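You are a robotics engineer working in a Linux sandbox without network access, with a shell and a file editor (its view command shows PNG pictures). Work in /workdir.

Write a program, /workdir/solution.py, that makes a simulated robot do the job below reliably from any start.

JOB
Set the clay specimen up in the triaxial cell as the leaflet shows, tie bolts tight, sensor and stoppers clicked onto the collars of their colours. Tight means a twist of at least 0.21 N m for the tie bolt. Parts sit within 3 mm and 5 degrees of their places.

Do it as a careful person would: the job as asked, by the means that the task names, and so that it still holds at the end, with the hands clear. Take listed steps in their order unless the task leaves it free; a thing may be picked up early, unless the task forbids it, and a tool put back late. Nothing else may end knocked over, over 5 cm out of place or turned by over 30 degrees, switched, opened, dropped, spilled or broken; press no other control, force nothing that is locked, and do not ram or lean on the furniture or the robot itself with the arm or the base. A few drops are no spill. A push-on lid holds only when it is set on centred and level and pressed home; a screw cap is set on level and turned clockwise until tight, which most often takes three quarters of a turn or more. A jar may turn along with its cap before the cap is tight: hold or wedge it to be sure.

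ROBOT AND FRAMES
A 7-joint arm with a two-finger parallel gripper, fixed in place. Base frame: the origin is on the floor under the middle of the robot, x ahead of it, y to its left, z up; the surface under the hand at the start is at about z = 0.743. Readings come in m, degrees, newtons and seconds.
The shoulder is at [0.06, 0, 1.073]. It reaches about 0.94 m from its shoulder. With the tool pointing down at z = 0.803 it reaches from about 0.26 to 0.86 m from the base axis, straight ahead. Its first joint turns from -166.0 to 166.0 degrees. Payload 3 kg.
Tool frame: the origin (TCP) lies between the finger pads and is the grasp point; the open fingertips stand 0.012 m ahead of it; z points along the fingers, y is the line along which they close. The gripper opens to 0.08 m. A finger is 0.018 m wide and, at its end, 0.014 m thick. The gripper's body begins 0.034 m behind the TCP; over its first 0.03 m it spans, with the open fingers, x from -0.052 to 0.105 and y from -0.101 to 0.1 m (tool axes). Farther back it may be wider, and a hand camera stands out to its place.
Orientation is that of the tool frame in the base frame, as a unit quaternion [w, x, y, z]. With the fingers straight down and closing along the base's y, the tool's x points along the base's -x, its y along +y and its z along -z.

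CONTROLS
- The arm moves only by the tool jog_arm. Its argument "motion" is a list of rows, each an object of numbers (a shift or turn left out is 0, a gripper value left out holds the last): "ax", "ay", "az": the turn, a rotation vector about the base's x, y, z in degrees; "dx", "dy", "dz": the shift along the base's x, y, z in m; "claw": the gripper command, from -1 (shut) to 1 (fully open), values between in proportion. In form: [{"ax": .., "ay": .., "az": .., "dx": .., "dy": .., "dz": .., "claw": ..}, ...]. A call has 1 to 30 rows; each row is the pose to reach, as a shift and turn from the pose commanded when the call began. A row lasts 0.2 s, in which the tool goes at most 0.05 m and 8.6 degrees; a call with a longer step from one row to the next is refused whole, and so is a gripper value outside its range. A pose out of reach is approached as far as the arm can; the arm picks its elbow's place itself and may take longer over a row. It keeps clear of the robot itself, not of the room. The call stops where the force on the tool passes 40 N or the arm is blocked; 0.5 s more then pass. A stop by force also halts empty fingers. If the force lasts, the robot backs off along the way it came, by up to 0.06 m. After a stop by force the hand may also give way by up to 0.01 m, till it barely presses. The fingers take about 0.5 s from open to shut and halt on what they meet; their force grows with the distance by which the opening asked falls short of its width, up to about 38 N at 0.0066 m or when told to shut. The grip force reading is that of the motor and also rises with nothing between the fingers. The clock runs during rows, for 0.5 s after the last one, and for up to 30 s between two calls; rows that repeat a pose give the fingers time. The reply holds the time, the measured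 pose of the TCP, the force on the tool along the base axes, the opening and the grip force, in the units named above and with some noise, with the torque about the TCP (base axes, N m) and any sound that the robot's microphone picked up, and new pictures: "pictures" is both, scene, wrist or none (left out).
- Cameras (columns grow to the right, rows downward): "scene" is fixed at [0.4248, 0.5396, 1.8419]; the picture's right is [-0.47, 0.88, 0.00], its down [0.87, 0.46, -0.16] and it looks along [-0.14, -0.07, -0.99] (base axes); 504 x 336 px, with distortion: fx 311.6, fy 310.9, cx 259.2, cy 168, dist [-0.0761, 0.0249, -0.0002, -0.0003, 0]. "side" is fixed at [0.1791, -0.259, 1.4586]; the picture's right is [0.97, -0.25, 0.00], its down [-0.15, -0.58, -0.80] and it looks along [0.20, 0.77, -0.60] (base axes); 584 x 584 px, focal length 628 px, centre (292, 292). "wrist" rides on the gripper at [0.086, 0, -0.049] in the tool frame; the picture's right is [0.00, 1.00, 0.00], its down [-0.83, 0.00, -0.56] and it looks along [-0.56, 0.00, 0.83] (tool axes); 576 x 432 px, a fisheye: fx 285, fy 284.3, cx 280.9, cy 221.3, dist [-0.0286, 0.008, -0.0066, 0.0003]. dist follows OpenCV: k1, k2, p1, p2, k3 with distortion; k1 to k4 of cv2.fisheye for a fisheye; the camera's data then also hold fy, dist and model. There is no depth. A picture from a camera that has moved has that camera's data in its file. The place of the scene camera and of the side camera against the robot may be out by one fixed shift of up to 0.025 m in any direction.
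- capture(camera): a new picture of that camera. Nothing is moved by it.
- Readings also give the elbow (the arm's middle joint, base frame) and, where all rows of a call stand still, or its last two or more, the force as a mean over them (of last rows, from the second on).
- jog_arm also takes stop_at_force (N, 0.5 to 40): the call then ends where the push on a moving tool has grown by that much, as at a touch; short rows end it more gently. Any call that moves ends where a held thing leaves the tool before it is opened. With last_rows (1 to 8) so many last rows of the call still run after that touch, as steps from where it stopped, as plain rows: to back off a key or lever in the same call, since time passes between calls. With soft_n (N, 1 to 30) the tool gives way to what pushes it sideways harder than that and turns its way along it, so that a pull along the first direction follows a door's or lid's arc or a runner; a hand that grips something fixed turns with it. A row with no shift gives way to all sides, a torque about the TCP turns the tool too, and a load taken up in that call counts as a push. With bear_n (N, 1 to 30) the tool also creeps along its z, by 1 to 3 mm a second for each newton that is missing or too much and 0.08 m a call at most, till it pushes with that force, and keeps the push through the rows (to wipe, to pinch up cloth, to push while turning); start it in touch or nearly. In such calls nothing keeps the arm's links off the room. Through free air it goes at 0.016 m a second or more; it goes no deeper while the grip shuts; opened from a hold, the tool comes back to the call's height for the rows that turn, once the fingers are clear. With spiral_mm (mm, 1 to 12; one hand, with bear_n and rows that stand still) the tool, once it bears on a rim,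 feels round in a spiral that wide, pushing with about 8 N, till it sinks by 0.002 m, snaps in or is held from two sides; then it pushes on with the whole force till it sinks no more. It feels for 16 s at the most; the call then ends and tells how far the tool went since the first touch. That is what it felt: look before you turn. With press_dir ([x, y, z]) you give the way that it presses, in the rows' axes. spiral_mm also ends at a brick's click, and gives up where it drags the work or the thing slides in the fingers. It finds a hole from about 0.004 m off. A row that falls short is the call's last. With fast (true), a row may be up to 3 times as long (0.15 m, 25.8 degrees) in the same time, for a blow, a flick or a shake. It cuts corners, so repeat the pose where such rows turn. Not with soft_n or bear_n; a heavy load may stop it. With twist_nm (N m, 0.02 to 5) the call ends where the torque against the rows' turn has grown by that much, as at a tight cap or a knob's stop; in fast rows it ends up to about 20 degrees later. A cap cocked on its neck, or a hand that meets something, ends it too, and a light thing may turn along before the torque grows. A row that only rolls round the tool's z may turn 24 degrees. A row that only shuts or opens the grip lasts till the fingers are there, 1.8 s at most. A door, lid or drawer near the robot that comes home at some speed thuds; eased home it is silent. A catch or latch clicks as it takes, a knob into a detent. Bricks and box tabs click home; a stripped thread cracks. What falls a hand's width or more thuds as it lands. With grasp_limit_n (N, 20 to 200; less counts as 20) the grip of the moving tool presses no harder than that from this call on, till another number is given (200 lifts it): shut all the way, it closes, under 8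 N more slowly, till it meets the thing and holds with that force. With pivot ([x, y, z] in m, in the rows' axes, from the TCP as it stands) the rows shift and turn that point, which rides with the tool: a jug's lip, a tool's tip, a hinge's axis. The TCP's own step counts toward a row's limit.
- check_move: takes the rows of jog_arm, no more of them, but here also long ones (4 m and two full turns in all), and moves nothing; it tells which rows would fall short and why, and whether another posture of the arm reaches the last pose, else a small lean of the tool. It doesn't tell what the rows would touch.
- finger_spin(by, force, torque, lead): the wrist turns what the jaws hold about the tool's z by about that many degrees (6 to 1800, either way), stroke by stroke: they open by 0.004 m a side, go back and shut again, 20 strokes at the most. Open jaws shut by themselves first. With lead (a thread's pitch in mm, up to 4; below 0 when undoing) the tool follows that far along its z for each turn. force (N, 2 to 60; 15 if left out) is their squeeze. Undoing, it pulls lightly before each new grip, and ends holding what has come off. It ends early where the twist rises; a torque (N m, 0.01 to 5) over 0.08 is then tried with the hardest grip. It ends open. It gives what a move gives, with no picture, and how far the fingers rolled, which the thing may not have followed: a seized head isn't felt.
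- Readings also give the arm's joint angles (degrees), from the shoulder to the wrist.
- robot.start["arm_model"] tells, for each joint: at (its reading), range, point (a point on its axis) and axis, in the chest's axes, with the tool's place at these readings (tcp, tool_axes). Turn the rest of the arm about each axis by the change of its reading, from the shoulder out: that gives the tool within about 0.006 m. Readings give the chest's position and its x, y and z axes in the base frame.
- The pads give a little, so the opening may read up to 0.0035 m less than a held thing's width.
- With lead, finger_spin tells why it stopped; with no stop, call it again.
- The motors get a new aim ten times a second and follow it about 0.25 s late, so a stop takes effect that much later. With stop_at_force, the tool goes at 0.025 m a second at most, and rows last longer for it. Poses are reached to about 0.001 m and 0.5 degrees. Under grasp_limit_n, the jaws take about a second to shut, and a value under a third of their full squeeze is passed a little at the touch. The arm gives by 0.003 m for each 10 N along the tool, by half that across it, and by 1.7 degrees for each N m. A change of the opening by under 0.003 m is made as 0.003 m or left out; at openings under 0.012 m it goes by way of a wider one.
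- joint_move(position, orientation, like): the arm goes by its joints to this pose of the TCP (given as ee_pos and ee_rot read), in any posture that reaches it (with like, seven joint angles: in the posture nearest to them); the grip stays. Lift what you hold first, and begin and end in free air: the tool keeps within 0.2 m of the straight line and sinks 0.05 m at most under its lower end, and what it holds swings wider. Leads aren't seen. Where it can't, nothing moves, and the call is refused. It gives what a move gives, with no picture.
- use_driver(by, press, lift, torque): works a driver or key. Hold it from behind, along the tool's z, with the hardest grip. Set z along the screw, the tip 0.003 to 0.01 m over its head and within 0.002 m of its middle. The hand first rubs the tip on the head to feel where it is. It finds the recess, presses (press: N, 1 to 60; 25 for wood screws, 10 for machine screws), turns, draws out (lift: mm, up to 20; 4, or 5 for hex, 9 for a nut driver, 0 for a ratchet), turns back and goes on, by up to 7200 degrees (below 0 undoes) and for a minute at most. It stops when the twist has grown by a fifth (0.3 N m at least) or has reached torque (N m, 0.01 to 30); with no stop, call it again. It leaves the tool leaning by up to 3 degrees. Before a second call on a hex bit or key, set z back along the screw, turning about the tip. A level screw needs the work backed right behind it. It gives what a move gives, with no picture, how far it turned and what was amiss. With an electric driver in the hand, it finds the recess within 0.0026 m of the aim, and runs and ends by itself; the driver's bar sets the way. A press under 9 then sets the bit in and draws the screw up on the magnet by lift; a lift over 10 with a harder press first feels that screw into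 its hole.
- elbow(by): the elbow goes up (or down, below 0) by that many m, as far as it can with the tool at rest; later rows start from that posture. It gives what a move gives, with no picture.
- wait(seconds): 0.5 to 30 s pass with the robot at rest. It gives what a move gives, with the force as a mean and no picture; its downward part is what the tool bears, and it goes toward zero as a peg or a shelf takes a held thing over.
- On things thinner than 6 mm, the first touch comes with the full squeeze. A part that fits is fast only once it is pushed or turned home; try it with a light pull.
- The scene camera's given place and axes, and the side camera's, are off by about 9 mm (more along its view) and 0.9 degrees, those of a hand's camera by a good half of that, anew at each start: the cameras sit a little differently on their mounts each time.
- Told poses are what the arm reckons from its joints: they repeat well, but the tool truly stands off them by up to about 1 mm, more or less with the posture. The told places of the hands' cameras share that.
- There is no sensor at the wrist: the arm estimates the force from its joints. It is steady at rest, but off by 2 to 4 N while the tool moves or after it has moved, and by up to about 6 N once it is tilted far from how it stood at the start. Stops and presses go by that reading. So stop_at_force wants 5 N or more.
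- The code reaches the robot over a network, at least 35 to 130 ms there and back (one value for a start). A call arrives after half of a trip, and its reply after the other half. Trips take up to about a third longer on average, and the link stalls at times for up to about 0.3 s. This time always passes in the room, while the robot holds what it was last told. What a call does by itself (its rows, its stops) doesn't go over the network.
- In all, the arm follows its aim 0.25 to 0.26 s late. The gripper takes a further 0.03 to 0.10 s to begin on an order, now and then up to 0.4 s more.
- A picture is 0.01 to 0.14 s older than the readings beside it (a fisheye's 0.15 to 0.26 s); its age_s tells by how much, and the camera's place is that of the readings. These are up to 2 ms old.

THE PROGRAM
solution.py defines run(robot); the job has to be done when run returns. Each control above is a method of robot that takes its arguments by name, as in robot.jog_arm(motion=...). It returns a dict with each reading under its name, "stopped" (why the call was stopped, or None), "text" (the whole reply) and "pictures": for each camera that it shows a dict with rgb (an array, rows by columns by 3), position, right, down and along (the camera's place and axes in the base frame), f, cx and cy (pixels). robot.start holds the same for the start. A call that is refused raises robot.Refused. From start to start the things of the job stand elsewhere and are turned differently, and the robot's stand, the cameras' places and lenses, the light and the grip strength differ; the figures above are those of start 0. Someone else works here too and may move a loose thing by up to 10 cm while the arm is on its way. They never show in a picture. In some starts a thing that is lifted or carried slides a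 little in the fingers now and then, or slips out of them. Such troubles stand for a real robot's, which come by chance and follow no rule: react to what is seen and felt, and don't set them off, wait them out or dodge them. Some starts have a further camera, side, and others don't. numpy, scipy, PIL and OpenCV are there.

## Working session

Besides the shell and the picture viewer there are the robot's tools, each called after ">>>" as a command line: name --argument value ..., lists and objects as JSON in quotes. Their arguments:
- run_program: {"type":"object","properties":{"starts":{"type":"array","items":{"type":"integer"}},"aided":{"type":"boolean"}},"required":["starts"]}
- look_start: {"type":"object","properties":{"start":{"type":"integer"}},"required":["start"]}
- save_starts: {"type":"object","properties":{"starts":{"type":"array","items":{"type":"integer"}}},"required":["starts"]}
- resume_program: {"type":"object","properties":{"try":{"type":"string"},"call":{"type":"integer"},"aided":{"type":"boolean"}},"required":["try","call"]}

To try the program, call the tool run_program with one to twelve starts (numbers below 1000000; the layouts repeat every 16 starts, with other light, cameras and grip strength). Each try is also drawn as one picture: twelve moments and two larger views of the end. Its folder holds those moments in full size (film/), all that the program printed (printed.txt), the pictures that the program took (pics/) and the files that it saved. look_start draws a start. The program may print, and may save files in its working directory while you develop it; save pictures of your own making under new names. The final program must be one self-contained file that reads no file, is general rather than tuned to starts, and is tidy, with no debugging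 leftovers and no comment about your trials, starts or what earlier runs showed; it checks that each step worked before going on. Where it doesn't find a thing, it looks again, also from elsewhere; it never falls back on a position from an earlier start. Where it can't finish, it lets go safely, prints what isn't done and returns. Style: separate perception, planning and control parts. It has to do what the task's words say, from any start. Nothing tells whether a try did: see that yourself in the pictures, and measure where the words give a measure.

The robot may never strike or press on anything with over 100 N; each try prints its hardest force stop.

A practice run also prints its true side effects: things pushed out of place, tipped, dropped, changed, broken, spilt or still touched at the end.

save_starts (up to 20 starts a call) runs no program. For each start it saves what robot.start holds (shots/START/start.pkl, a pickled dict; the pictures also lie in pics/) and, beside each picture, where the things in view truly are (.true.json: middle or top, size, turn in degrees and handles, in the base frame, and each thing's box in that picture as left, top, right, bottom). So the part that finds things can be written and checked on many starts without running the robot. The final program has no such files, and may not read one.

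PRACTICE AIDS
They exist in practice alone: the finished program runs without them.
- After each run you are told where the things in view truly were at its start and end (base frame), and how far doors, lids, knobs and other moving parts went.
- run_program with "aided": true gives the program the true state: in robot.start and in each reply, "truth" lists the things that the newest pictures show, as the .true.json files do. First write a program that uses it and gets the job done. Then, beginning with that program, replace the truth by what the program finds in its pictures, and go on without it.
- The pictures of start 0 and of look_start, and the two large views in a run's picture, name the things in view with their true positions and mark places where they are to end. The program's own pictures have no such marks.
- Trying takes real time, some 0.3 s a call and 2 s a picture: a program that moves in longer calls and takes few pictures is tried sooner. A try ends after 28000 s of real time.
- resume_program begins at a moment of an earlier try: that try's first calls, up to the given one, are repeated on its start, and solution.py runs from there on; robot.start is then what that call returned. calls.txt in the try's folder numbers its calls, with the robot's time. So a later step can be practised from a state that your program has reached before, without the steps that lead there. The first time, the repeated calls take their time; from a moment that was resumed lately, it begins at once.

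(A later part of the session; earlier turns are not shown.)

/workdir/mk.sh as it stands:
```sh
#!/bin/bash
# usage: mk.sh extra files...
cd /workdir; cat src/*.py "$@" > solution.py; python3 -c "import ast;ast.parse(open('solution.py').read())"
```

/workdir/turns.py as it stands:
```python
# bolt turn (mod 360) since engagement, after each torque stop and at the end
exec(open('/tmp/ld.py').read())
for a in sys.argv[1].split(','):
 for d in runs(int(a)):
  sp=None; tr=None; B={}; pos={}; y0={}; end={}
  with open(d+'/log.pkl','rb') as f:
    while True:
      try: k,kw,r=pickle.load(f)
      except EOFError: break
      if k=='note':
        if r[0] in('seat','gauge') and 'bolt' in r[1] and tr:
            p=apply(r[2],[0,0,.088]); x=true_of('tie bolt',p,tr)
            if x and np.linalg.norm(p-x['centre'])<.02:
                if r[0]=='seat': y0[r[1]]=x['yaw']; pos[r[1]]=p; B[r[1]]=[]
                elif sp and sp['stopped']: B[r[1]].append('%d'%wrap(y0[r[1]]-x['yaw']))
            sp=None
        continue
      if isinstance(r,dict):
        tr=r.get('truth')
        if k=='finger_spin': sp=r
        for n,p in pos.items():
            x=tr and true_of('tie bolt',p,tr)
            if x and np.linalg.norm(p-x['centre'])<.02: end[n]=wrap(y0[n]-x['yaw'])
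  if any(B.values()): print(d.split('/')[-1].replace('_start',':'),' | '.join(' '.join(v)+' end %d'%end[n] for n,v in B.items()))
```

```bash
cd /workdir && cat src/h_arm.py src/i_job.py
```

```text
# ======================================================================================
# Control
# ======================================================================================

WIDE_OPEN = 0.08
ROW_TIME = 0.2
MOST_ROWS = 30


class Arm:
    """The robot's controls, with its latest readings."""

    def __init__(self, robot):
        self.robot = robot
        self.reply = robot.start

    @property
    def tool(self):
        w, x, y, z = self.reply["ee_rot"]
        return pose(self.reply["ee_pos"], Rotation.from_quat([x, y, z, w]).as_matrix())

    @property
    def stance(self):
        return Stance(self.tool, np.array(self.reply["joint angles"], float))

    @property
    def gap(self):
        return self.reply["finger_gap"]

    @property
    def stopped(self):
        return self.reply["stopped"]

    @property
    def push(self):
        """How hard the tool presses down."""
        return self.reply["ft_force"][2]

    @property
    def give(self):
        """How far that push has bent the arm."""
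        return max(self.push, 0.0) * 0.25 * MM

    @property
    def heard_click(self):
        return any(sound in (self.reply.get("heard") or "") for sound in ("snap", "click"))

    def holds(self, width):
        """Whether the shut fingers have halted on something about that wide."""
        return max(width - 5 * MM, 1.2 * MM) < self.gap < width + 4 * MM

    def call(self, control, **arguments):
        try:
            self.reply = getattr(self.robot, control)(**arguments)
        except self.robot.Refused as refusal:
            raise Failure(f"{control} was refused: {refusal}") from refusal

    def line(self, goal, speed=0.12, **options):
        """Goes straight to a pose; tells whether it got there without a stop."""
        way = np.r_[goal[:3, 3] - self.tool[:3, 3], turn_vector(goal[:3, :3] @ self.tool[:3, :3].T)]
        count = 1 + int(max(np.linalg.norm(way[:3]) / (speed * ROW_TIME), np.linalg.norm(way[3:]) / 6))
        for done in range(0, count, MOST_ROWS):
            rows = [dict(zip(("dx", "dy", "dz", "ax", "ay", "az"), (way * (row + 1) / count).tolist()))
                    for row in range(min(MOST_ROWS, count - done))]
            self.call("jog_arm", motion=rows, **options)
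            if self.stopped:
                return False
        return True

    def swing(self, tool, joints):
        x, y, z, w = Rotation.from_matrix(tool[:3, :3]).as_quat().tolist()
        self.call("joint_move", position=tool[:3, 3].tolist(), orientation=[w, x, y, z], like=joints.tolist())
        return not self.stopped

    def set_gap(self, gap):
        self.call("jog_arm", motion=[{"claw": float(np.clip(2 * gap / WIDE_OPEN - 1, -1, 1))}] * 4)

    def shut(self, force):
        self.call("jog_arm", motion=[{"claw": -1.0}] * 4, grasp_limit_n=force)

    def screw(self, torque, squeeze):
        """Turns what lies between the fingers clockwise; tells whether it came to the torque."""
        self.call("finger_spin", by=1800, force=squeeze, torque=torque, lead=THREAD_PITCH)
        return "torque asked" in (self.stopped or "")

    def picture(self, camera="wrist"):
        self.call("jog_arm", motion=[{"dz": 0.0}] * 2, pictures=camera)
        return self.reply["pictures"][camera]


# ======================================================================================
# The job
# ======================================================================================

# Where the survey looks, in the cell base's frame: x, y, and the hand's yaw and pitch.
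SURVEY = [(0, -0.03, 90, -22), (0, -0.05, 190, -3), (-0.2, -0.05, 160, -5), (-0.4, -0.03, 90, -15),
          (-0.2, -0.03, 90, -15), (0.2, -0.03, 90, -15), (0.4, -0.03, 90, -15), (0.15, -0.05, 20, -5)]
TIGHT_ENOUGH = 0.25  # N m
TORQUES = (0.1, TIGHT_ENOUGH, 0.38)  # the tie bolts are drawn up in rounds, so that the head stays level
TOUCH = 7  # N
FIRM_PUSH = 32  # N
MOST_TRIES = 8


class Job:
    """The leaflet's steps, each checked before the next."""

    def __init__(self, robot):
        self.arm = Arm(robot)
        self.scene = Scene(self.arm.tool, robot.start["pictures"]["wrist"])
        self.planner = Planner(robot.start, self.scene)
        self.torques = dict.fromkeys(self.scene.kinds["bolts"], 0.0)
        self.in_doubt = False  # whether something has happened that may have upset the cell

    # ---- moving

    def room(self, gap=None):
        return self.planner.room(gap or self.arm.gap, self.scene.held, self.scene.grip)

    def check(self, arrived=True):
        """Makes sure that the last move ran through, and that the load is still there."""
        scene, part = self.scene, self.scene.held
        if part and not self.arm.holds(span(part, scene.grip)):
            scene.release(self.arm.tool @ scene.grip)
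            scene.lose(part)
            raise Failure(f"the {part.name} slipped out of the fingers")
        if not arrived:
            raise Failure(f"the arm was stopped: {self.arm.stopped}")

    def back_off(self):
        """Takes the hand into free air."""
        start = self.arm.stance
        end = self.planner.way_out(start, self.room())
        if end is not start:
            self.check(self.arm.line(end.tool if end else raised(start.tool, 0.06), 0.06))

    def swing(self, joints):
        """Goes to a posture by the joints or, where the robot refuses that, feels its way along the same path."""
        start, tool_pose = self.arm.stance.joints, self.planner.arm.tool_pose
        try:
            return self.arm.swing(tool_pose(joints), joints)
        except Failure:
            path = np.linspace(start, joints, int(np.abs(joints - start).max() / 10) + 2)[1:]
            return all(self.arm.line(tool_pose(posture), stop_at_force=10) for posture in path)

    def travel(self, stance, gap=None):
        """Goes to the stance, or to where the straight way to it begins."""
        self.back_off()
        if gap is not None and abs(gap - self.arm.gap) > 2 * MM:
            self.arm.set_gap(gap)
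            self.back_off()
        room = self.room()
        end = self.planner.way_out(stance, room)
        if end is None:
            raise Failure("the hand has no way in")
        for joints in self.planner.route(self.arm.stance, end, room):
            self.check(self.swing(joints))

    # ---- looking

    def view(self):
        return self.scene.view(self.arm.picture(), self.arm.tool, self.arm.gap)

    def look(self):
        view = self.view()
        self.check()
        if self.scene.held:
            self.scene.measure_grip(view)
        return view

    def look_at(self, point, yaws, pitch, away, hidden_by=()):
        """Views of the point with the hand turned to each of the yaws, as far as the arm can."""
        gap, views = None if self.scene.held else WIDE_OPEN, []
        for yaw in yaws:
            stance = self.planner.viewpoint(point, yaw, pitch, away, self.room(gap), hidden_by)
            if stance:
                self.travel(stance, gap)
                views.append(self.look())
        return views

    def give_up_on(self, things):
        """Backs off from things that are not where they were taken to be."""
        self.back_off()
        for thing in things:
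            self.scene.lose(thing)
        raise Failure(f"the {things[0].name} had left its place")

    def watch(self, views):
        """Makes sure that nothing in view has been moved."""
        for view in views:
            gone = self.scene.missing(view)
            if gone:
                self.give_up_on(gone)

    def sight_base(self):
        """The base's rough pose from the fixed camera, with the arm turned aside if it is in the way."""
        found, joints = [], self.arm.stance.joints
        for swing in (0, -35, 35):
            if swing:
                aside = joints + swing * np.eye(7)[0]
                self.travel(Stance(self.planner.arm.tool_pose(aside), aside))
            found.append(find_base(View(self.arm.picture("scene")), self.scene.bench))
            if found[-1][0] > self.scene.base.sure:
                break
        return at_height(max(found, key=lambda result: result[0])[1], self.scene.bench)

    def survey(self):
        """Views of the whole bench, from which the large things on it are found."""
        scene, views = self.scene, []
        base = scene.base.last_seen if scene.base.pose is None else scene.base.pose
        rough = self.sight_base() if base is None else base
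        for x, y, yaw, pitch in SURVEY:
            views += self.look_at(apply(rough, (x, y, 0)), [heading(rough[:3, 0]) + yaw], pitch, 0.42)
        if views and base is None:
            scene.calibrate(views)
        if views and scene.base.pose is not None:
            scene.find_furnishings(views)
        if scene.lost and not (views and scene.lost[0] in scene.parts):
            raise Failure(f"the {scene.lost[0].name} was not found")
        return views

    def look_closer(self, radius):
        """Looks for each lost thing round its last place; gives the views."""
        scene, views = self.scene, []
        for thing in scene.lost:
            if thing.last_seen is not None:
                point = at_height(thing.last_seen, scene.bench + 0.02)[:3, 3]
                near = [view for view in best_views(views, point, 4) if view.pixel_size(point) < 1.2 * MM]
                if len(near) < 3:
                    near = self.look_at(point, self.planner.arm.bearing(point) + np.array([70, 0, -70]), -5, 0.25)
                    views += near
                if near and (thing not in scene.parts or scene.lost[0] in scene.parts):
                    scene.search(thing, near, radius)
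        return views

    def find_lost(self):
        """Looks for what is lost, near by at first and then everywhere."""
        scene, views = self.scene, self.look_closer(0.2)
        if scene.lost:
            views += self.survey()
        for _ in range(2):
            scene.guess(views)
            views += self.look_closer(0.04)
        if scene.lost:
            raise Failure(f"the {scene.lost[0].name} was not found")

    def look_at_base(self, point, turns, away, hidden_by=()):
        return self.look_at(point, heading(self.scene.base.pose[:3, 1]) + np.array(turns), 0, away, hidden_by)

    def study_base(self):
        """Measures the base from near by, and reads its collars."""
        point = apply(self.scene.base.pose, (0, -0.01, 0.03))
        views = self.look_at_base(point, (0, 100), 0.38) + self.look_at_base(point, (60, 0, -60), 0.2)
        self.watch(views)
        if not self.scene.calibrate(views):
            raise Failure("the cell base could not be measured")
        self.scene.read_collars(views)

    def inspect(self, part):
        """Looks from two sides whether a part sits on its seat."""
        views = self.look_at_base(held_point(part, part.pose), (-45, 45), 0.18)
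        self.scene.follow_base(views, 0.5 * MM)
        self.scene.check_seat(part, views)
        return part.seated

    def check_cell(self):
        """Inspects the parts that rest loosely on the cell, from the top down to one that still sits right."""
        if self.scene.held:
            self.put_down()
        for part in reversed(self.scene.before(self.scene.kinds["plugs"][0])):
            if part.seated and (part.shape is BOLT or self.inspect(part)):
                break
        self.in_doubt = False

    # ---- handling

    def reach_for(self, part, grasp, views):
        """Brings the open fingers round a part, measuring it on the way."""
        for reach in (6 * MM, 2 * MM):
            views = views + [self.look()]
            if not self.scene.confirm(part, views, views[-1:], reach):
                self.give_up_on([part])
            self.watch(views[-1:])
            self.check(self.arm.line(self.planner.grasp_pose(part, grasp), stop_at_force=10))

    def pick(self, part, stance, grasp, views):
        note("pick", part.name, None, grasp, stance.joints.round())
        width, lift = span(part, inverse(stance.tool) @ part.pose), self.scene.lift(part, part.carrier)
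        self.travel(stance, width + PLAY)
        self.reach_for(part, grasp, views)
        self.arm.shut(part.squeeze)
        note("gap", part.name, None, self.arm.gap, self.arm.reply["gripper_force"])
        if not self.arm.holds(width):
            self.arm.set_gap(width + PLAY)
            self.give_up_on([part])
        self.scene.take(part, self.view())
        self.check(self.arm.line(raised(self.arm.tool, lift), 0.04))

    def fetch(self, due):
        """Takes the part that is due, or one that has to make room, after a look at all round it."""
        part, stance, grasp = self.planner.next_pick(due)
        point, others = held_point(part, part.pose), self.scene.known(part)
        self.watch(self.look_at(point, [grasp.yaw], 0, 0.26, others))
        sides = (-90, 90) if part.shape in (BOLT, PISTON, BALL) else ()  # too slim for one view to tell their distance
        self.pick(part, stance, grasp, self.look_at(point, grasp.yaw + np.array(sides), 0, 0.14, others))

    def let_go(self, place, carrier=None):
        self.arm.set_gap(span(self.scene.held, self.scene.grip) + PLAY)
        self.scene.release(place, carrier)

    def aim(self, place, view=None):
        """The tool's pose that brings the held part to a place, by a fresh look at it."""
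        view = view or self.look()
        return place @ inverse(view.tool @ self.scene.grip) @ self.arm.tool

    def hover(self, stance, place, rise):
        """Brings the held part over its place; tells whether it still sits in the fingers as was planned."""
        planned = raised(stance.tool, rise)
        self.travel(Stance(planned, self.planner.arm.follow(planned, stance.joints)))
        for height in (rise + 3 * MM, rise - 3 * MM):
            view = self.look()
            self.watch([view])
            goal = self.aim(raised(place, height), view)
            if flat_distance(goal, planned) > 9 * MM or angle_between(goal[:3, 2], planned[:3, 2]) > 5:
                note("slid", self.scene.held.name, None, flat_distance(goal, planned), angle_between(goal[:3, 2], planned[:3, 2]))
                return False
            self.check(self.arm.line(goal, 0.05))
        return True

    @contextlib.contextmanager
    def or_lift_out(self):
        """If what is done within fails, the hand goes back up to where it stands now."""
        height = self.arm.tool[2, 3] + 3 * MM
        try:
            yield
        except Failure:
            self.arm.line(at_height(self.arm.tool, height + self.arm.give), 0.04)
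            raise

    def touch_down(self, goal):
        """Goes over a pose and down to it; tells how far over it the held part touches."""
        arm = self.arm
        arm.line(at_height(goal, arm.tool[2, 3]))
        if distance(goal, arm.tool) < 0.06 or arm.line(raised(goal, 15 * MM), 0.02, stop_at_force=TOUCH):
            arm.line(raised(goal, -MM), 0.008, stop_at_force=TOUCH)
        self.check()
        note("down", self.scene.held.name, None, ((arm.tool[:3, 3] - goal[:3, 3]) / MM).round(1), bool(arm.stopped), arm.reply["ft_force"])
        return arm.tool[2, 3] - goal[2, 3]

    def feel_in(self, trials, lip, lift=5 * MM):
        """Lowers the hand to one pose after another till its load sinks in; gives that pose."""
        for trial in trials:
            if self.touch_down(trial) < lip:
                return trial
            self.check(self.arm.line(raised(self.arm.tool, lift), 0.04))
        raise Failure(f"the {self.scene.held.name} did not go down")

    def lower(self, place, lip):
        """Lowers the held part to its place; gives the tool's pose there."""
        def trials():
            yield self.aim(place)
            goal = self.aim(place)
            yield from (shifted(goal, aside) for aside in sidesteps(goal))

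        return self.feel_in(trials(), lip)

    def lower_bolt(self, place):
        """Feels the held bolt's tip into the head's lug, and through that into the base's."""
        goal, knob = self.aim(place), held_point(self.scene.held, place)
        swung = [turned_about(goal, knob, aligning(UP, knob - place[:3, 3] - 2 * aside)) for aside in sidesteps(goal)]
        entry = self.feel_in([raised(trial, LUG_TO_LUG) for trial in swung], 5 * MM)
        return self.feel_in([shifted(entry, aside - LUG_TO_LUG * UP) for aside in sidesteps(goal)],
                            self.scene.held.lip * MM, LUG_TO_LUG)

    def press(self, goal):
        """Pushes the held part on through a tight fit; each push makes up for the arm's give."""
        for _ in range(6):
            if self.arm.tool[2, 3] - goal[2, 3] > 0.4 * MM:
                self.arm.line(at_height(self.arm.tool, goal[2, 3] - 0.5 * MM), 0.012, stop_at_force=FIRM_PUSH)
                note("press", self.scene.held.name, None, ((self.arm.tool[:3, 3] - goal[:3, 3]) / MM).round(1), self.arm.reply["ft_force"])

    def click(self, goal):
        """Pushes the held plug onto its nipple till it is heard to snap on."""
        for _ in range(8):
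            if not self.arm.heard_click and self.arm.push < FIRM_PUSH:
                self.arm.line(raised(self.arm.tool, -3 * MM), 0.008, stop_at_force=FIRM_PUSH)
                note("click", self.scene.held.name, None, ((self.arm.tool[:3, 3] - goal[:3, 3]) / MM).round(1), self.arm.reply["ft_force"], self.arm.reply.get("heard"))
        if not self.arm.heard_click:
            raise Failure(f"the {self.scene.held.name} did not click on")
        self.arm.line(raised(self.arm.tool, self.arm.give))

    def put_down(self):
        """Puts the held part back in the holder, or on a free spot of the bench."""
        scene, part = self.scene, self.scene.held
        for _ in range(3):
            nesting = self.planner.nesting(part, scene.grip)
            plan, carrier = (nesting, scene.holder) if nesting else (self.planner.parking(part, scene.grip), None)
            note("park", part.name, None, plan and plan[1][:3, 3].round(3), plan and plan[0].joints.round())
            if plan and self.hover(*plan, scene.lift(part, carrier)):
                with self.or_lift_out():
                    self.lower(plan[1], 5 * MM)
                return self.let_go(plan[1], carrier)
        raise Failure(f"there is no place to put the {part.name} down")

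    # ---- the steps

    def set_in(self, part):
        """Brings a part to its seat, or first to a place where it is better to take."""
        if self.scene.held is None:
            self.fetch(part)
        self.look()
        plan = self.scene.held is part and self.planner.seating(part, self.scene.grip)
        note("set", part.name, None, plan and plan[0].joints.round())
        if not plan:
            self.put_down()
        elif self.hover(*plan, part.rise * MM):
            self.seat(part, plan[1])

    def seat(self, part, place):
        with self.or_lift_out():
            goal = self.lower_bolt(place) if part.shape is BOLT else self.lower(place, part.lip * MM)
            if part in self.scene.kinds["plugs"]:
                self.click(goal)
            elif part.shape is PISTON:
                self.press(goal)
        self.let_go(place, self.scene.base)
        if not self.inspect(part):
            raise Failure(f"the {part.name} does not sit right")
        self.in_doubt = part is self.scene.parts[-1]

    def tighten(self, bolt, torque):
        """Screws a tie bolt down till it takes the torque."""
        plan = self.planner.screwing(bolt)
        self.travel(plan, bolt.width * MM + PLAY)
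        self.scene.gauge_bolt(bolt, self.look())
        drag = 0.0  # of a bolt that binds on its way down
        for _ in range(8):
            R = aligning(self.arm.tool[:3, 2], plan.tool[:3, 2]) @ self.arm.tool[:3, :3]
            goal = pose(held_point(bolt, bolt.pose) - bolt.depth * MM * R[:, 2], R)
            self.check(self.arm.line(goal, stop_at_force=10))
            taken = self.arm.screw(min(torque + drag, TORQUES[-1]), 60 if self.torques[bolt] else 20)
            self.arm.set_gap(bolt.width * MM + PLAY)
            note("spin", bolt.name, None, taken, torque)
            down = self.scene.gauge_bolt(bolt, self.look()) > THREAD - 1.8 * MM
            if down and (taken or self.torques[bolt] >= TIGHT_ENOUGH):
                self.torques[bolt] = torque
                return
            drag += 0.05 * taken
        raise Failure(f"the {bolt.name} did not come tight")

    def steps_left(self):
        """What remains to be done, in order, as (words, action)."""
        steps = []
        if any(part.seat is None for part in self.scene.parts):
            steps.append(("find the parts", self.study_base))
        if self.in_doubt:
            steps.append(("check the cell", self.check_cell))
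        for kind, parts in self.scene.kinds.items():
            steps += [(f"set the {part.name} in", functools.partial(self.set_in, part))
                      for part in parts if not part.seated]
            if kind == "bolts":
                steps += [(f"tighten {bolt.name} to {torque} N m", functools.partial(self.tighten, bolt, torque))
                          for torque in TORQUES for bolt in parts if self.torques[bolt] < torque]
        return steps

    def do(self):
        tries, setbacks = collections.Counter(), collections.Counter()
        while steps := self.steps_left():
            words, action = steps[0]
            if tries[words, len(steps)] == MOST_TRIES:
                raise Failure(f"{MOST_TRIES} tries to {words} failed")
            self.planner.variety = setbacks[words]
            tries[words, len(steps)] += 1
            note("step", words, None, _dump(self))
            try:
                self.find_lost()
                action()
            except Failure as failure:
                setbacks[words] += 1
                self.in_doubt = True
                print(f"Setback while trying to {words}: {failure}.")
                note("setback", words, None, str(failure))

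    def clear_away(self):
        """Leaves the hand empty and well clear of the work."""
        if self.scene.held:
            self.put_down()
        self.back_off()
        if self.scene.base.pose is not None:
            self.look_at_base(self.scene.base.pose[:3, 3], [0], 0.5)


def run(robot):
    job = Job(robot)
    for stage in (job.do, job.clear_away):
        try:
            stage()
        except Failure as failure:
            print(f"Gave up: {failure}.")
    left = [words for words, _ in job.steps_left()]
    print(f"Not done: {'; '.join(left)}." if left else "The cell is set up.")
```

```bash
cd /workdir && cat rec.py drop.py exp5.py /tmp/ld.py ed.py r.sh; ls runs | tail -5
```

```text
# ---- development recorder ----
import pickle as _pk, time as _tm, traceback as _tb
class _Rec:
    def __init__(s,robot):
        s._r=robot; s.Refused=robot.Refused; s.start=robot.start; s._f=open('log.pkl','wb'); s._n=0; s._w('start',{},robot.start)
    def _w(s,name,kw,r):
        if isinstance(r,dict):
            r=dict(r)
            if r.get('pictures'):
                r['pictures']={c:dict(p,rgb=cv2.imencode('.png',p['rgb'],[cv2.IMWRITE_PNG_COMPRESSION,1])[1]) for c,p in r['pictures'].items()}
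        _pk.dump((name,kw,r),s._f); s._f.flush()
    def __getattr__(s,name):
        f=getattr(s._r,name)
        def call(**kw):
            try: r=f(**kw)
            except s.Refused as e:
                s._w(name,kw,str(e)); raise
            s._w(name,kw,r); return r
        return call
_R=[None]
def note(kind,name,T,*rest):
    _R[0]._w('note',{},(kind,name,T,tuple(str(x) if isinstance(x,Grasp) else x for x in rest),_tm.process_time()))
_run=run
def run(robot):
    t=_tm.time(); c=_tm.process_time()
    _R[0]=_Rec(robot)
    try: _run(_R[0])
    except Exception as e:
        open('crash.txt','w').write(_tb.format_exc()); print('CRASH',repr(e)[:150],_tb.extract_tb(e.__traceback__)[-1].name)
    finally: print('real',round(_tm.time()-t),'cpu',round(_tm.process_time()-c))
def _dump(j):
    S=j.scene; l=lambda T:None if T is None else np.asarray(T).tolist()
    return dict(things={t.name:(l(t.pose),getattr(t.carrier,'name',None),l(getattr(t,'seat',None)),l(t.last_seen),getattr(t,'seated',False)) for t in S.things},mount=l(S.told_mount),C=l(S.correction),held=S.held and S.held.name,grip=l(S.grip),
      spots=l(S.spots),torques=list(j.torques.values()),bench=float(S.bench))
def _restore(j,st):
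    S=j.scene; N={t.name:t for t in S.things}; a=lambda T:None if T is None else np.array(T)
    for n,(T,c,seat,*more) in st['things'].items():
        N[n].pose=a(T); N[n].carrier=N.get(c)
        if more: N[n].last_seen=a(more[0])
        if isinstance(N[n],Part):
            if more: N[n].seated=more[1]
            if N[n].seat is None: N[n].seat=seat
    S.told_mounts=[a(st['mount'])]*50; S.correction=a(st['C']); S.held=N.get(st['held']); S.grip=a(st['grip'])
    S.spots=[a(x) for x in st.get('spots',[])]; S.bench=st.get('bench') or S.base.pose[2,3]
    j.torques=dict(zip(j.torques,st.get('torques',[0,0,0])))
    return N
if 'STATE' in globals():
    _init=Job.__init__
    def _i(s,robot):
        if not robot.start.get('pictures'): robot.start['pictures']=robot.capture(camera='wrist')['pictures']
        _init(s,robot); _restore(s,STATE)
    Job.__init__=_i

# ---- practice only: let parts fall, to see where they end and whether they are found again ----
def _drop(j,rng):
    part=j.scene.held; t=rng.uniform(0,1)
    if t>0.25:
        j.back_off()
        way=0.05*t*UP+0.04*t*unit((j.scene.base.pose-j.arm.tool)[:3,3]*(1,1,0))
    else: way=np.zeros(3)
    rows=[dict(zip(('dx','dy','dz'),(way*k/3).tolist())) for k in (1,2,3,4)]
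    rows[1]['claw']=float(min(1,2*(j.arm.gap+0.012)/0.08-1))
    j.arm.call('jog_arm',motion=rows); j.arm.line(raised(j.arm.tool,0.03))
    note('drop',part.name,None,t)
    j.scene.release(j.arm.tool@j.scene.grip); j.scene.lose(part)
def _run(robot):
    j=Job(robot); S=j.scene; N={p.name:p for p in S.parts}; rng=np.random.default_rng(int(abs(robot.start['ee_pos'][0])*1e4))
    for _ in range(3):
        try: j.find_lost(); j.study_base(); break
        except Failure as f: print(f)
    for name in ['lower porous disc','upper porous disc','top platen','tie bolt 1','tie bolt 2','tie bolt 3','steel ball','loading piston','cell head','cell wall']:
        part=N[name]
        try:
            j.find_lost()
            plan=j.planner.taking_aside(part)
            if not plan: continue
            j.pick(part,*plan,[]); j.look(); _drop(j,rng)
            note('step','find '+name,None,_dump(j))
            j.look_closer(0.2)
            note('step','found '+name,None,_dump(j))
        except Failure as f: print(name,f)
        if S.held: j.let_go(j.arm.tool@S.grip)
        for p in S.lost:
            print('lost',p.name); p.pose=raised(p.last_seen,-1); p.carrier=S.base
exec(open('/workdir/replay.py').read())
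src=open('/workdir/rec.py').read(); exec(src[src.index('def _dump'):])
def split(LL):
    L=[]; N={}
    for l in LL:
        if l[0]=='note': N.setdefault(len(L)-1,[]).append(l[2])
        else: L.append(l)
    return L,N
MID={'porous disc':3.15,'clay specimen':38,'top platen':8,'cell wall':65,'cell head':21,'tie bolt':88,'loading piston':44.5,'steel ball':8,'blue stopper':19,'red stopper':19,'pressure sensor':26}
def terr(name,T,truth):
    tn=next(k for k in MID if k in name); c=apply(T,[0,0,MID[tn]*MM]); xs=[x for x in truth if x['name']==tn]
    if not xs: return np.full(3,np.nan)
    x=min(xs,key=lambda x:np.linalg.norm(c-x['centre'])); tc=np.array(x['centre'])
    if tn=='cell head': tc=tc-0.0095*direction(x['yaw']+90)
    return (c-tc)/MM
def session(d,step=-1):
    """job restored at a 'step' note, calls, notes"""
    LL=load(d if '/' in d else 'runs/'+d); L,N=split(LL); j=Job(Fake(LL,0)) if L[0][2].get('pictures') else None
    if j is None:
        LL[0][2]['pictures']=L[1][2]['pictures']; j=Job(Fake(LL,0))
    st=[(c,n) for c,ns in N.items() for n in ns if n[0]=='step']
    c,n=st[step] if step<0 else [x for x in st if x[0]<=step][-1]
    P=_restore(j,n[3][0]); return j,j.scene,P,L,N
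def wrist_calls(L): return [c for c,l in enumerate(L) if c and isinstance(l[2],dict) and 'wrist' in (l[2].get('pictures') or {})]
def truepose(x):
    tn=x['name']; R=turn(z=x['yaw'])
    if 45<x['tilt']<135: R=turn(z=x['yaw']+180)@turn(y=90)
    c=np.array(x['centre'])
    if tn=='cell head': c=c-0.0095*direction(x['yaw']+90)
    return pose(c,R)@pose([0,0,-MID[tn]*MM])
def episodes(word,pat='*'):
    for f in sorted(glob.glob('/tmp/C/%s.pkl'%pat)):
        for e in pickle.load(open(f,'rb')):
            picks=[m for _,_,ms in e['calls'] for m in ms if m[0]=='pick']
            if picks and word in picks[0][1]:
                for _,r,_ in e['calls']:
                    for p in (r.get('pictures') or {}).values(): p['rgb']=cv2.imdecode(p['rgb'],1)
                e['name']=picks[0][1]; yield e
_J=[]
def scene_of(e):
    if not _J: _J.append(session('016_start0',-1)[0] if 0 else Job(type('R',(),{'start':pickle.load(open('/workdir/shots/0/start.pkl','rb'))})()))
    P=_restore(_J[0],e['state']); return _J[0].scene,P
def true_of(name,near,truth):
    tn=next(k for k in MID if k in name); return min([x for x in truth if x['name']==tn],key=lambda x:np.linalg.norm(near-x['centre']),default=None)
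import glob
def sub(f,old,new,n=1):
    f=glob.glob(f'/workdir/src/{f}*.py')[0]; s=open(f).read()
    assert s.count(old)>=1 and (n==0 or s.count(old)==n),(f,old,s.count(old))
    open(f,'w').write(s.replace(old,new))
def block(f,start,end,new):
    f=glob.glob(f'/workdir/src/{f}*.py')[0]; s=open(f).read()
    assert s.count(start)==1,(start,s.count(start))
    a=s.index(start); b=len(s) if end is None else s.index(end,a+1)
    open(f,'w').write(s[:a]+new+s[b:])
#!/bin/bash
# r.sh RUN:start from to [filters]
r=$1; a=$2; b=$3; shift 3
python3 /workdir/rep.py $r "$@" | awk -v a=$a -v b=$b '$1>=a && $1<=b' | grep -v 'watch.* 0\.[3-9]' | sed -e 's/ c[0-9]* / /; s/Grasp(//; s/, side=0//; s/, by_ends=False)//; s/porous //; s/  */ /g; s/\[ /[/g; s/\([0-9]\)\.\([] ]\)/\1\2/g' | cut -c1-${W:-160}
022_start8
023_start0
023_start1
023_start3
023_start5
```

```bash
cd /workdir && ./mk.sh rec.py && python3 /tmp/lint.py; nproc; free -g | head -2; df -h /workdir /tmp | cat
```

```text
undefined STATE 2216
2
               total        used        free      shared  buff/cache   available
Mem:               3           0           3           0           0           3
Filesystem      Size  Used Avail Use% Mounted on
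/dev/vda        252G  7.2G   74G   9% /
/dev/vda        252G  7.2G   74G   9% /
```

>>> run_program --starts '[32,33,34,35,36,37,38,39]' --aided true

```text
start 32: the program ran to its end; ended at 1798 s after 675 calls; force stops 0; side effects: none; picture: runs/024_start32/film.png
truly, at the start (base frame, m): porous disc middle [0.556, 0.432, 0.768], turned 51.0 degrees; clay specimen middle [0.083, 0.642, 0.781], turned 117.0 degrees; porous disc middle [0.614, 0.384, 0.768], turned 51.0 degrees; top platen middle [0.005, 0.747, 0.751], turned 106.0 degrees; cell wall middle [0.208, 0.68, 0.808], turned -30.0 degrees; cell head middle [0.118, 0.816, 0.764], turned -39.0 degrees; loading piston middle [0.384, 0.214, 0.787], turned 72.0 degrees; steel ball middle [0.669, 0.34, 0.775], turned 51.0 degrees; tie bolt middle [0.617, 0.466, 0.841], turned 51.0 degrees; tie bolt middle [0.664, 0.428, 0.841], turned 51.0 degrees; tie bolt middle [0.71, 0.39, 0.841], turned 51.0 degrees; blue stopper middle [0.226, 0.442, 0.754], turned -19.0 degrees; pressure sensor middle [0.316, 0.36, 0.754], turned -45.0 degrees; red stopper middle [0.157, 0.548, 0.754], turned 16.0 degrees; cell base middle [0.35, 0.548, 0.766], turned -50.0 degrees
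truly, at the end (base frame, m): porous disc middle [0.365, 0.563, 0.791], turned 176.0 degrees; clay specimen middle [0.367, 0.561, 0.832], turned -113.0 degrees; porous disc middle [0.366, 0.561, 0.873], turned -95.0 degrees; top platen middle [0.366, 0.562, 0.884], turned 130.0 degrees; cell wall middle [0.367, 0.561, 0.839], turned 9.0 degrees; cell head middle [0.357, 0.565, 0.921], turned 70.0 degrees; loading piston middle [0.366, 0.561, 0.937], turned -174.0 degrees; steel ball middle [0.366, 0.562, 0.987], turned 45.0 degrees; tie bolt middle [0.414, 0.601, 0.849], turned -171.0 degrees; tie bolt middle [0.308, 0.583, 0.85], turned -69.0 degrees; tie bolt middle [0.377, 0.5, 0.849], turned 86.0 degrees; blue stopper middle [0.256, 0.534, 0.794], turned -132.0 degrees; pressure sensor middle [0.288, 0.496, 0.801], turned -83.0 degrees; red stopper middle [0.32, 0.458, 0.794], turned -64.0 degrees; cell base middle [0.349, 0.548, 0.766], turned -50.0 degrees
The cell is set up.
real 1615 cpu 172

start 33: the program ran to its end; ended at 1957 s after 786 calls; force stops 0; side effects: none; picture: runs/024_start33/film.png
truly, at the start (base frame, m): porous disc middle [0.746, -0.217, 0.757], turned -11.0 degrees; clay specimen middle [0.599, 0.224, 0.77], turned 172.0 degrees; porous disc middle [0.732, -0.291, 0.757], turned -11.0 degrees; top platen middle [0.844, 0.339, 0.74], turned -160.0 degrees; cell wall middle [0.784, 0.209, 0.797], turned 156.0 degrees; cell head middle [0.64, 0.355, 0.753], turned 91.0 degrees; loading piston middle [0.513, -0.183, 0.777], turned 55.0 degrees; steel ball middle [0.718, -0.359, 0.764], turned -11.0 degrees; tie bolt middle [0.805, -0.254, 0.83], turned -11.0 degrees; tie bolt middle [0.794, -0.313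, 0.83], turned -11.0 degrees; tie bolt middle [0.782, -0.372, 0.83], turned -11.0 degrees; blue stopper middle [0.54, -0.006, 0.743], turned 63.0 degrees; pressure sensor middle [0.496, -0.266, 0.743], turned 0.0 degrees; red stopper middle [0.661, -0.172, 0.743], turned 151.0 degrees
truly, at the end (base frame, m): porous disc middle [0.735, 0.023, 0.78], turned 23.0 degrees; clay specimen middle [0.735, 0.021, 0.821], turned -123.0 degrees; porous disc middle [0.736, 0.021, 0.862], turned -157.0 degrees; top platen middle [0.736, 0.021, 0.874], turned -18.0 degrees; cell wall middle [0.735, 0.023, 0.828], turned -43.0 degrees; cell head middle [0.73, 0.031, 0.91], turned 23.0 degrees; loading piston middle [0.734, 0.022, 0.926], turned 126.0 degrees; steel ball middle [0.735, 0.022, 0.977], turned 54.0 degrees; tie bolt middle [0.796, 0.015, 0.839], turned 170.0 degrees; tie bolt middle [0.71, 0.08, 0.839], turned 22.0 degrees; tie bolt middle [0.697, -0.027, 0.839], turned 72.0 degrees; blue stopper middle [0.64, 0.085, 0.783], turned 143.0 degrees; pressure sensor middle [0.633, 0.036, 0.79], turned -168.0 degrees; red stopper middle [0.627, -0.014, 0.783], turned -61.0 degrees; cell base middle [0.713, 0.025, 0.755], turned -97.0 degrees
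Setback while trying to set the cell head in: the cell head slipped out of the fingers.
Setback while trying to set the pressure sensor in: the pressure sensor slipped out of the fingers.
Setback while trying to set the red stopper in: the red stopper had left its place.
The cell is set up.
real 1761 cpu 194

start 34: the program ran to its end; ended at 1986 s after 805 calls; force stops 0; side effects: none; picture: runs/024_start34/film.png
truly, at the start (base frame, m): porous disc middle [0.672, 0.273, 0.756], turned 8.0 degrees; clay specimen middle [0.394, 0.783, 0.769], turned -136.0 degrees; porous disc middle [0.682, 0.199, 0.756], turned 8.0 degrees; top platen middle [0.375, 0.533, 0.739], turned -113.0 degrees; cell wall middle [0.46, 0.64, 0.796], turned -129.0 degrees; cell head middle [0.255, 0.734, 0.752], turned 23.0 degrees; loading piston middle [0.723, 0.062, 0.786], turned 116.0 degrees; steel ball middle [0.691, 0.129, 0.764], turned 8.0 degrees; tie bolt middle [0.74, 0.257, 0.829], turned 8.0 degrees; tie bolt middle [0.748, 0.197, 0.829], turned 8.0 degrees; tie bolt middle [0.756, 0.138, 0.829], turned 8.0 degrees; blue stopper middle [0.478, 0.31, 0.742], turned -85.0 degrees; pressure sensor middle [0.536, 0.346, 0.742], turned -151.0 degrees; red stopper middle [0.534, 0.188, 0.742], turned 43.0 degrees
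truly, at the end (base frame, m): porous disc middle [0.577, 0.503, 0.779], turned -49.0 degrees; clay specimen middle [0.577, 0.502, 0.82], turned -163.0 degrees; porous disc middle [0.577, 0.502, 0.862], turned -128.0 degrees; top platen middle [0.578, 0.503, 0.873], turned 40.0 degrees; cell wall middle [0.578, 0.503, 0.827], turned -73.0 degrees; cell head middle [0.586, 0.508, 0.909], turned -57.0 degrees; loading piston middle [0.578, 0.503, 0.925], turned 81.0 degrees; steel ball middle [0.58, 0.502, 0.976], turned -147.0 degrees; tie bolt middle [0.63, 0.536, 0.838], turned 139.0 degrees; tie bolt middle [0.523, 0.53, 0.838], turned -172.0 degrees; tie bolt middle [0.581, 0.441, 0.838], turned 38.0 degrees; blue stopper middle [0.465, 0.488, 0.782], turned -127.0 degrees; pressure sensor middle [0.493, 0.447, 0.789], turned -106.0 degrees; red stopper middle [0.52, 0.405, 0.782], turned -72.0 degrees; cell base middle [0.56, 0.491, 0.754], turned -57.0 degrees
Setback while trying to set the lower porous disc in: the lower porous disc slipped out of the fingers.
Setback while trying to set the tie bolt 2 in: the tie bolt 2 does not sit right.
The cell is set up.
real 1752 cpu 180

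start 35: the program ran to its end; ended at 1925 s after 714 calls; force stops 0; side effects: none; picture: runs/024_start35/film.png
truly, at the start (base frame, m): porous disc middle [0.565, 0.464, 0.771], turned 40.0 degrees; clay specimen middle [0.274, 0.433, 0.783], turned 114.0 degrees; porous disc middle [0.613, 0.407, 0.771], turned 40.0 degrees; top platen middle [0.203, 0.649, 0.753], turned -148.0 degrees; cell wall middle [0.265, 0.731, 0.81], turned -135.0 degrees; cell head middle [0.114, 0.84, 0.766], turned -143.0 degrees; loading piston middle [0.428, 0.413, 0.79], turned 75.0 degrees; steel ball middle [0.658, 0.353, 0.778], turned 40.0 degrees; tie bolt middle [0.631, 0.487, 0.844], turned 40.0 degrees; tie bolt middle [0.67, 0.441, 0.844], turned 40.0 degrees; tie bolt middle [0.708, 0.395, 0.844], turned 40.0 degrees; blue stopper middle [0.455, 0.342, 0.756], turned 55.0 degrees; pressure sensor middle [0.362, 0.311, 0.756], turned 167.0 degrees; red stopper middle [0.481, 0.204, 0.756], turned 83.0 degrees
truly, at the end (base frame, m): porous disc middle [0.377, 0.584, 0.794], turned 134.0 degrees; clay specimen middle [0.378, 0.583, 0.835], turned 127.0 degrees; porous disc middle [0.377, 0.583, 0.876], turned -108.0 degrees; top platen middle [0.378, 0.582, 0.887], turned 31.0 degrees; cell wall middle [0.378, 0.584, 0.841], turned -4.0 degrees; cell head middle [0.379, 0.574, 0.923], turned -167.0 degrees; loading piston middle [0.377, 0.584, 0.939], turned -17.0 degrees; steel ball middle [0.378, 0.584, 0.99], turned 27.0 degrees; tie bolt middle [0.423, 0.626, 0.852], turned 100.0 degrees; tie bolt middle [0.318, 0.601, 0.852], turned -116.0 degrees; tie bolt middle [0.391, 0.523, 0.852], turned 121.0 degrees; blue stopper middle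 [0.269, 0.55, 0.797], turned -11.0 degrees; pressure sensor middle [0.303, 0.513, 0.804], turned -91.0 degrees; red stopper middle [0.337, 0.477, 0.797], turned -62.0 degrees; cell base middle [0.362, 0.568, 0.768], turned -47.0 degrees
Setback while trying to set the blue stopper in: the blue stopper had left its place.
Setback while trying to set the blue stopper in: the blue stopper slipped out of the fingers.
The cell is set up.
real 1675 cpu 168

start 36: the program ran to its end; ended at 2227 s after 893 calls; force stops 0; side effects: tx red on the floor; picture: runs/024_start36/film.png
truly, at the start (base frame, m): porous disc middle [0.591, 0.495, 0.765], turned 46.0 degrees; clay specimen middle [0.194, 0.739, 0.777], turned 139.0 degrees; porous disc middle [0.645, 0.443, 0.765], turned 46.0 degrees; top platen middle [0.379, 0.42, 0.747], turned 32.0 degrees; cell wall middle [0.311, 0.786, 0.804], turned 59.0 degrees; cell head middle [0.027, 0.827, 0.76], turned 133.0 degrees; loading piston middle [0.473, 0.471, 0.784], turned -1.0 degrees; steel ball middle [0.696, 0.395, 0.772], turned 46.0 degrees; tie bolt middle [0.654, 0.525, 0.838], turned 46.0 degrees; tie bolt middle [0.698, 0.483, 0.838], turned 46.0 degrees; tie bolt middle [0.741, 0.442, 0.838], turned 46.0 degrees; blue stopper middle [0.476, 0.539, 0.75], turned 114.0 degrees; pressure sensor middle [0.462, 0.33, 0.75], turned 118.0 degrees; red stopper middle [0.326, 0.503, 0.75], turned 0.0 degrees
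truly, at the end (base frame, m): porous disc middle [0.41, 0.656, 0.788], turned 90.0 degrees; clay specimen middle [0.41, 0.656, 0.829], turned -88.0 degrees; porous disc middle [0.411, 0.657, 0.87], turned 75.0 degrees; top platen middle [0.412, 0.658, 0.881], turned 124.0 degrees; cell wall middle [0.412, 0.657, 0.835], turned -30.0 degrees; cell head middle [0.402, 0.659, 0.917], turned 76.0 degrees; loading piston middle [0.411, 0.657, 0.933], turned 108.0 degrees; steel ball middle [0.412, 0.657, 0.984], turned -126.0 degrees; tie bolt middle [0.455, 0.702, 0.846], turned 48.0 degrees; tie bolt middle [0.351, 0.672, 0.846], turned 90.0 degrees; tie bolt middle [0.428, 0.597, 0.846], turned -145.0 degrees; blue stopper middle [0.304, 0.619, 0.791], turned -91.0 degrees; pressure sensor middle [0.34, 0.584, 0.798], turned -89.0 degrees; red stopper middle [0.367, 0.477, 0.011], turned -1.0 degrees; cell base middle [0.396, 0.642, 0.762], turned -44.0 degrees
Setback while trying to set the tie bolt 3 in: the tie bolt 3 slipped out of the fingers.
Setback while trying to set the blue stopper in: the blue stopper did not go down.
Setback while trying to set the red stopper in: the red stopper slipped out of the fingers.
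Setback while trying to check the cell: the red stopper was not found.
Setback while trying to check the cell: the red stopper was not found.
Setback while trying to check the cell: the red stopper was not found.
Setback while trying to check the cell: the red stopper was not found.
Setback while trying to check the cell: the red stopper was not found.
Setback while trying to check the cell: the red stopper was not found.
Setback while trying to check the cell: the red stopper was not found.
Setback while trying to check the cell: the red stopper was not found.
Gave up: 8 tries to check the cell failed.
Not done: check the cell; set the red stopper in.
real 1984 cpu 204

start 37: the program ran to its end; ended at 1932 s after 728 calls; force stops 0; side effects: none; picture: runs/024_start37/film.png
truly, at the start (base frame, m): porous disc middle [0.45, 0.587, 0.763], turned 60.0 degrees; clay specimen middle [-0.117, 0.62, 0.775], turned -64.0 degrees; porous disc middle [0.515, 0.55, 0.763], turned 60.0 degrees; top platen middle [0.007, 0.563, 0.745], turned 133.0 degrees; cell wall middle [0.117, 0.748, 0.802], turned 145.0 degrees; cell head middle [-0.046, 0.772, 0.758], turned -50.0 degrees; loading piston middle [0.253, 0.366, 0.782], turned 62.0 degrees; steel ball middle [0.576, 0.515, 0.77], turned 60.0 degrees; tie bolt middle [0.504, 0.631, 0.836], turned 60.0 degrees; tie bolt middle [0.556, 0.601, 0.836], turned 60.0 degrees; tie bolt middle [0.608, 0.572, 0.836], turned 60.0 degrees; blue stopper middle [0.47, 0.344, 0.748], turned 55.0 degrees; pressure sensor middle [0.182, 0.475, 0.748], turned -158.0 degrees; red stopper middle [0.405, 0.484, 0.748], turned -100.0 degrees; parts holder middle [0.538, 0.569, 0.76], turned -30.0 degrees
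truly, at the end (base frame, m): porous disc middle [0.234, 0.645, 0.786], turned 118.0 degrees; clay specimen middle [0.234, 0.645, 0.827], turned -66.0 degrees; porous disc middle [0.235, 0.646, 0.868], turned 88.0 degrees; top platen middle [0.235, 0.645, 0.879], turned -124.0 degrees; cell wall middle [0.234, 0.644, 0.833], turned 125.0 degrees; cell head middle [0.224, 0.645, 0.915], turned 88.0 degrees; loading piston middle [0.234, 0.644, 0.932], turned -164.0 degrees; steel ball middle [0.235, 0.645, 0.982], turned 68.0 degrees; tie bolt middle [0.267, 0.697, 0.844], turned -127.0 degrees; tie bolt middle [0.172, 0.647, 0.844], turned -38.0 degrees; tie bolt middle [0.263, 0.589, 0.844], turned 94.0 degrees; blue stopper middle [0.137, 0.584, 0.789], turned -122.0 degrees; pressure sensor middle [0.18, 0.558, 0.796], turned -88.0 degrees; red stopper middle [0.222, 0.531, 0.789], turned -66.0 degrees; cell base middle [0.222, 0.626, 0.76], turned -32.0 degrees
Setback while trying to set the cell wall in: the cell wall had left its place.
Setback while trying to set the red stopper in: the red stopper slipped out of the fingers.
The cell is set up.
real 1686 cpu 170

start 38: the program ran to its end; ended at 2048 s after 695 calls; force stops 0; side effects: none; picture: runs/024_start38/film.png
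truly, at the start (base frame, m): porous disc middle [0.505, -0.443, 0.774], turned -33.0 degrees; clay specimen middle [0.412, -0.318, 0.787], turned 30.0 degrees; porous disc middle [0.464, -0.506, 0.774], turned -33.0 degrees; top platen middle [0.744, 0.105, 0.757], turned -164.0 degrees; cell wall middle [0.925, 0.019, 0.814], turned 49.0 degrees; cell head middle [0.72, -0.064, 0.77], turned -92.0 degrees; loading piston middle [0.38, -0.382, 0.793], turned -47.0 degrees; steel ball middle [0.426, -0.565, 0.781], turned -33.0 degrees; tie bolt middle [0.546, -0.5, 0.847], turned -33.0 degrees; tie bolt middle [0.513, -0.55, 0.847], turned -33.0 degrees; tie bolt middle [0.481, -0.6, 0.847], turned -33.0 degrees; blue stopper middle [0.576, -0.351, 0.76], turned -49.0 degrees; pressure sensor middle [0.438, -0.196, 0.76], turned 24.0 degrees; red stopper middle [0.49, -0.132, 0.76], turned 19.0 degrees; parts holder middle [0.482, -0.53, 0.771], turned -123.0 degrees; cell base middle [0.621, -0.239, 0.772], turned -123.0 degrees
truly, at the end (base frame, m): porous disc middle [0.64, -0.25, 0.797], turned 72.0 degrees; clay specimen middle [0.64, -0.25, 0.838], turned 145.0 degrees; porous disc middle [0.641, -0.251, 0.879], turned 148.0 degrees; top platen middle [0.64, -0.25, 0.89], turned -62.0 degrees; cell wall middle [0.639, -0.25, 0.845], turned 171.0 degrees; cell head middle [0.64, -0.24, 0.927], turned -3.0 degrees; loading piston middle [0.639, -0.25, 0.943], turned 10.0 degrees; steel ball middle [0.64, -0.251, 0.994], turned -68.0 degrees; tie bolt middle [0.691, -0.283, 0.856], turned 132.0 degrees; tie bolt middle [0.642, -0.188, 0.856], turned -142.0 degrees; tie bolt middle [0.584, -0.279, 0.856], turned 14.0 degrees; blue stopper middle [0.58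, -0.153, 0.8], turned 75.0 degrees; pressure sensor middle [0.553, -0.195, 0.807], turned 178.0 degrees; red stopper middle [0.526, -0.237, 0.8], turned -137.0 degrees; cell base middle [0.621, -0.238, 0.772], turned -122.0 degrees
The cell is set up.
real 1891 cpu 172

start 39: the program ran to its end; ended at 1992 s after 733 calls; force stops 0; side effects: none; picture: runs/024_start39/film.png
truly, at the start (base frame, m): porous disc middle [0.567, 0.302, 0.759], turned 37.0 degrees; clay specimen middle [0.208, 0.571, 0.772], turned 5.0 degrees; porous disc middle [0.613, 0.243, 0.759], turned 37.0 degrees; top platen middle [0.437, 0.287, 0.742], turned 47.0 degrees; cell wall middle [0.395, 0.682, 0.799], turned 123.0 degrees; cell head middle [0.237, 0.749, 0.755], turned 39.0 degrees; loading piston middle [0.806, 0.312, 0.778], turned 73.0 degrees; steel ball middle [0.655, 0.187, 0.766], turned 37.0 degrees; tie bolt middle [0.634, 0.322, 0.832], turned 37.0 degrees; tie bolt middle [0.671, 0.274, 0.832], turned 38.0 degrees; tie bolt middle [0.707, 0.227, 0.832], turned 37.0 degrees; blue stopper middle [0.294, 0.372, 0.745], turned 13.0 degrees; pressure sensor middle [0.474, 0.112, 0.745], turned -175.0 degrees; red stopper middle [0.444, 0.181, 0.745], turned -34.0 degrees; cell base middle [0.428, 0.483, 0.757], turned -57.0 degrees; leaflet middle [0.655, 0.594, 0.867], turned -57.0 degrees
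truly, at the end (base frame, m): porous disc middle [0.446, 0.494, 0.782], turned -48.0 degrees; clay specimen middle [0.447, 0.494, 0.823], turned -6.0 degrees; porous disc middle [0.447, 0.494, 0.864], turned -117.0 degrees; top platen middle [0.447, 0.494, 0.875], turned 93.0 degrees; cell wall middle [0.446, 0.493, 0.83], turned 67.0 degrees; cell head middle [0.438, 0.498, 0.912], turned 63.0 degrees; loading piston middle [0.446, 0.494, 0.928], turned -134.0 degrees; steel ball middle [0.447, 0.494, 0.979], turned 39.0 degrees; tie bolt middle [0.499, 0.526, 0.841], turned -156.0 degrees; tie bolt middle [0.392, 0.522, 0.841], turned -82.0 degrees; tie bolt middle [0.449, 0.431, 0.841], turned 69.0 degrees; blue stopper middle [0.334, 0.481, 0.785], turned -148.0 degrees; pressure sensor middle [0.36, 0.439, 0.792], turned -97.0 degrees; red stopper middle [0.387, 0.397, 0.785], turned -73.0 degrees; cell base middle [0.428, 0.482, 0.757], turned -58.0 degrees
Setback while trying to set the lower porous disc in: the lower porous disc slipped out of the fingers.
Setback while trying to set the clay specimen in: the clay specimen slipped out of the fingers.
The cell is set up.
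real 1787 cpu 177
```

```bash
cd /workdir; python3 jolt.py 24 | tail -30; python3 turns.py 24 | tail -30; cat slides.py
```

```text
024_start32 {'d0': 2.1, 's': 0.7, 'd1': 0.5, 'p': 0.7} 
024_start33 {'d0': 0.7, 's': 1.8, 'd1': 2.4, 'p': 2.4} 
024_start34 {'d0': 1.2, 's': 1.1, 'd1': 1.1, 'p': 0.7} 
024_start35 {'d0': 0.7, 's': 0.7, 'd1': 0.5, 'p': 1.5} 
024_start36 {'d0': 1.7, 's': 1.7, 'd1': 0.3, 'p': 1.2} 262 set the tie bolt 1 in: p[2 1] | 446 tighten tie bolt 2 to : d0[-2 -1]
024_start37 {'d0': 0.7, 's': 0.7, 'd1': 1.9, 'p': 1.2} 
024_start38 {'d0': 1.0, 's': 1.0, 'd1': 2.2, 'p': 1.0} 
024_start39 {'d0': 1.2, 's': 1.1, 'd1': 1.1, 'p': 1.1} 
024:32 75 74 79 end 79 | -63 -44 -36 end -36 | -7 9 17 end 17
024:33 68 73 79 end 79 | -29 -9 13 end 13 | -66 -49 -35 end -36
024:34 14 23 24 end 24 | -27 10 19 end 19 | -6 12 23 end 23
024:35 71 73 78 end 78 | -7 14 18 end 18 | -61 -43 -34 end -34
024:36 77 78 80 end 79 | -63 -47 -29 end -29 | -2 8 end 18
024:37 72 78 67 end 67 | -72 -48 -34 end -34 | -3 12 18 end 18
024:38 62 61 end 76 | -55 -43 -22 end -22 | -4 19 end 24
024:39 61 68 71 end 71 | -57 -45 -29 end -29 | -2 16 25 end 25
# true in-hand changes between successive looks
exec(open('/tmp/ld.py').read())
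for a in sys.argv[1].split(','):
  for d in runs(int(a)):
    L,N=split(load(d)); prev=None
    for c in sorted(N):
        for n in N[c]:
            if n[0] in('confirm','in hand'):
                r=L[c][2]
                if not r.get('truth'): continue
                q=r['ee_rot']; Tt=pose(r['ee_pos'],Rotation.from_quat(q[1:]+q[:1]).as_matrix())
                tn=next(k for k in MID if k in n[1]); xs=[x for x in r['truth'] if x['name']==tn]
                if not xs: continue
                x=min(xs,key=lambda x:np.linalg.norm(Tt[:3,3]-x['centre'])); p=apply(inverse(Tt),x['centre'])/MM
                if n[0]=='in hand' and prev is not None and prev[0]==n[1] and np.linalg.norm(p-prev[1])>float(sys.argv[2] if len(sys.argv)>2 else 2.2):
                    print(d[-11:],prev[2],c,n[1],prev[3],'moved',(p-prev[1]).round(1),'g',(-Tt[2,:3]).round(1),'tilt',x['tilt'],'err',terr(n[1],n[2],r['truth']).round(1))
                prev=(n[1],p,c,n[0])
```

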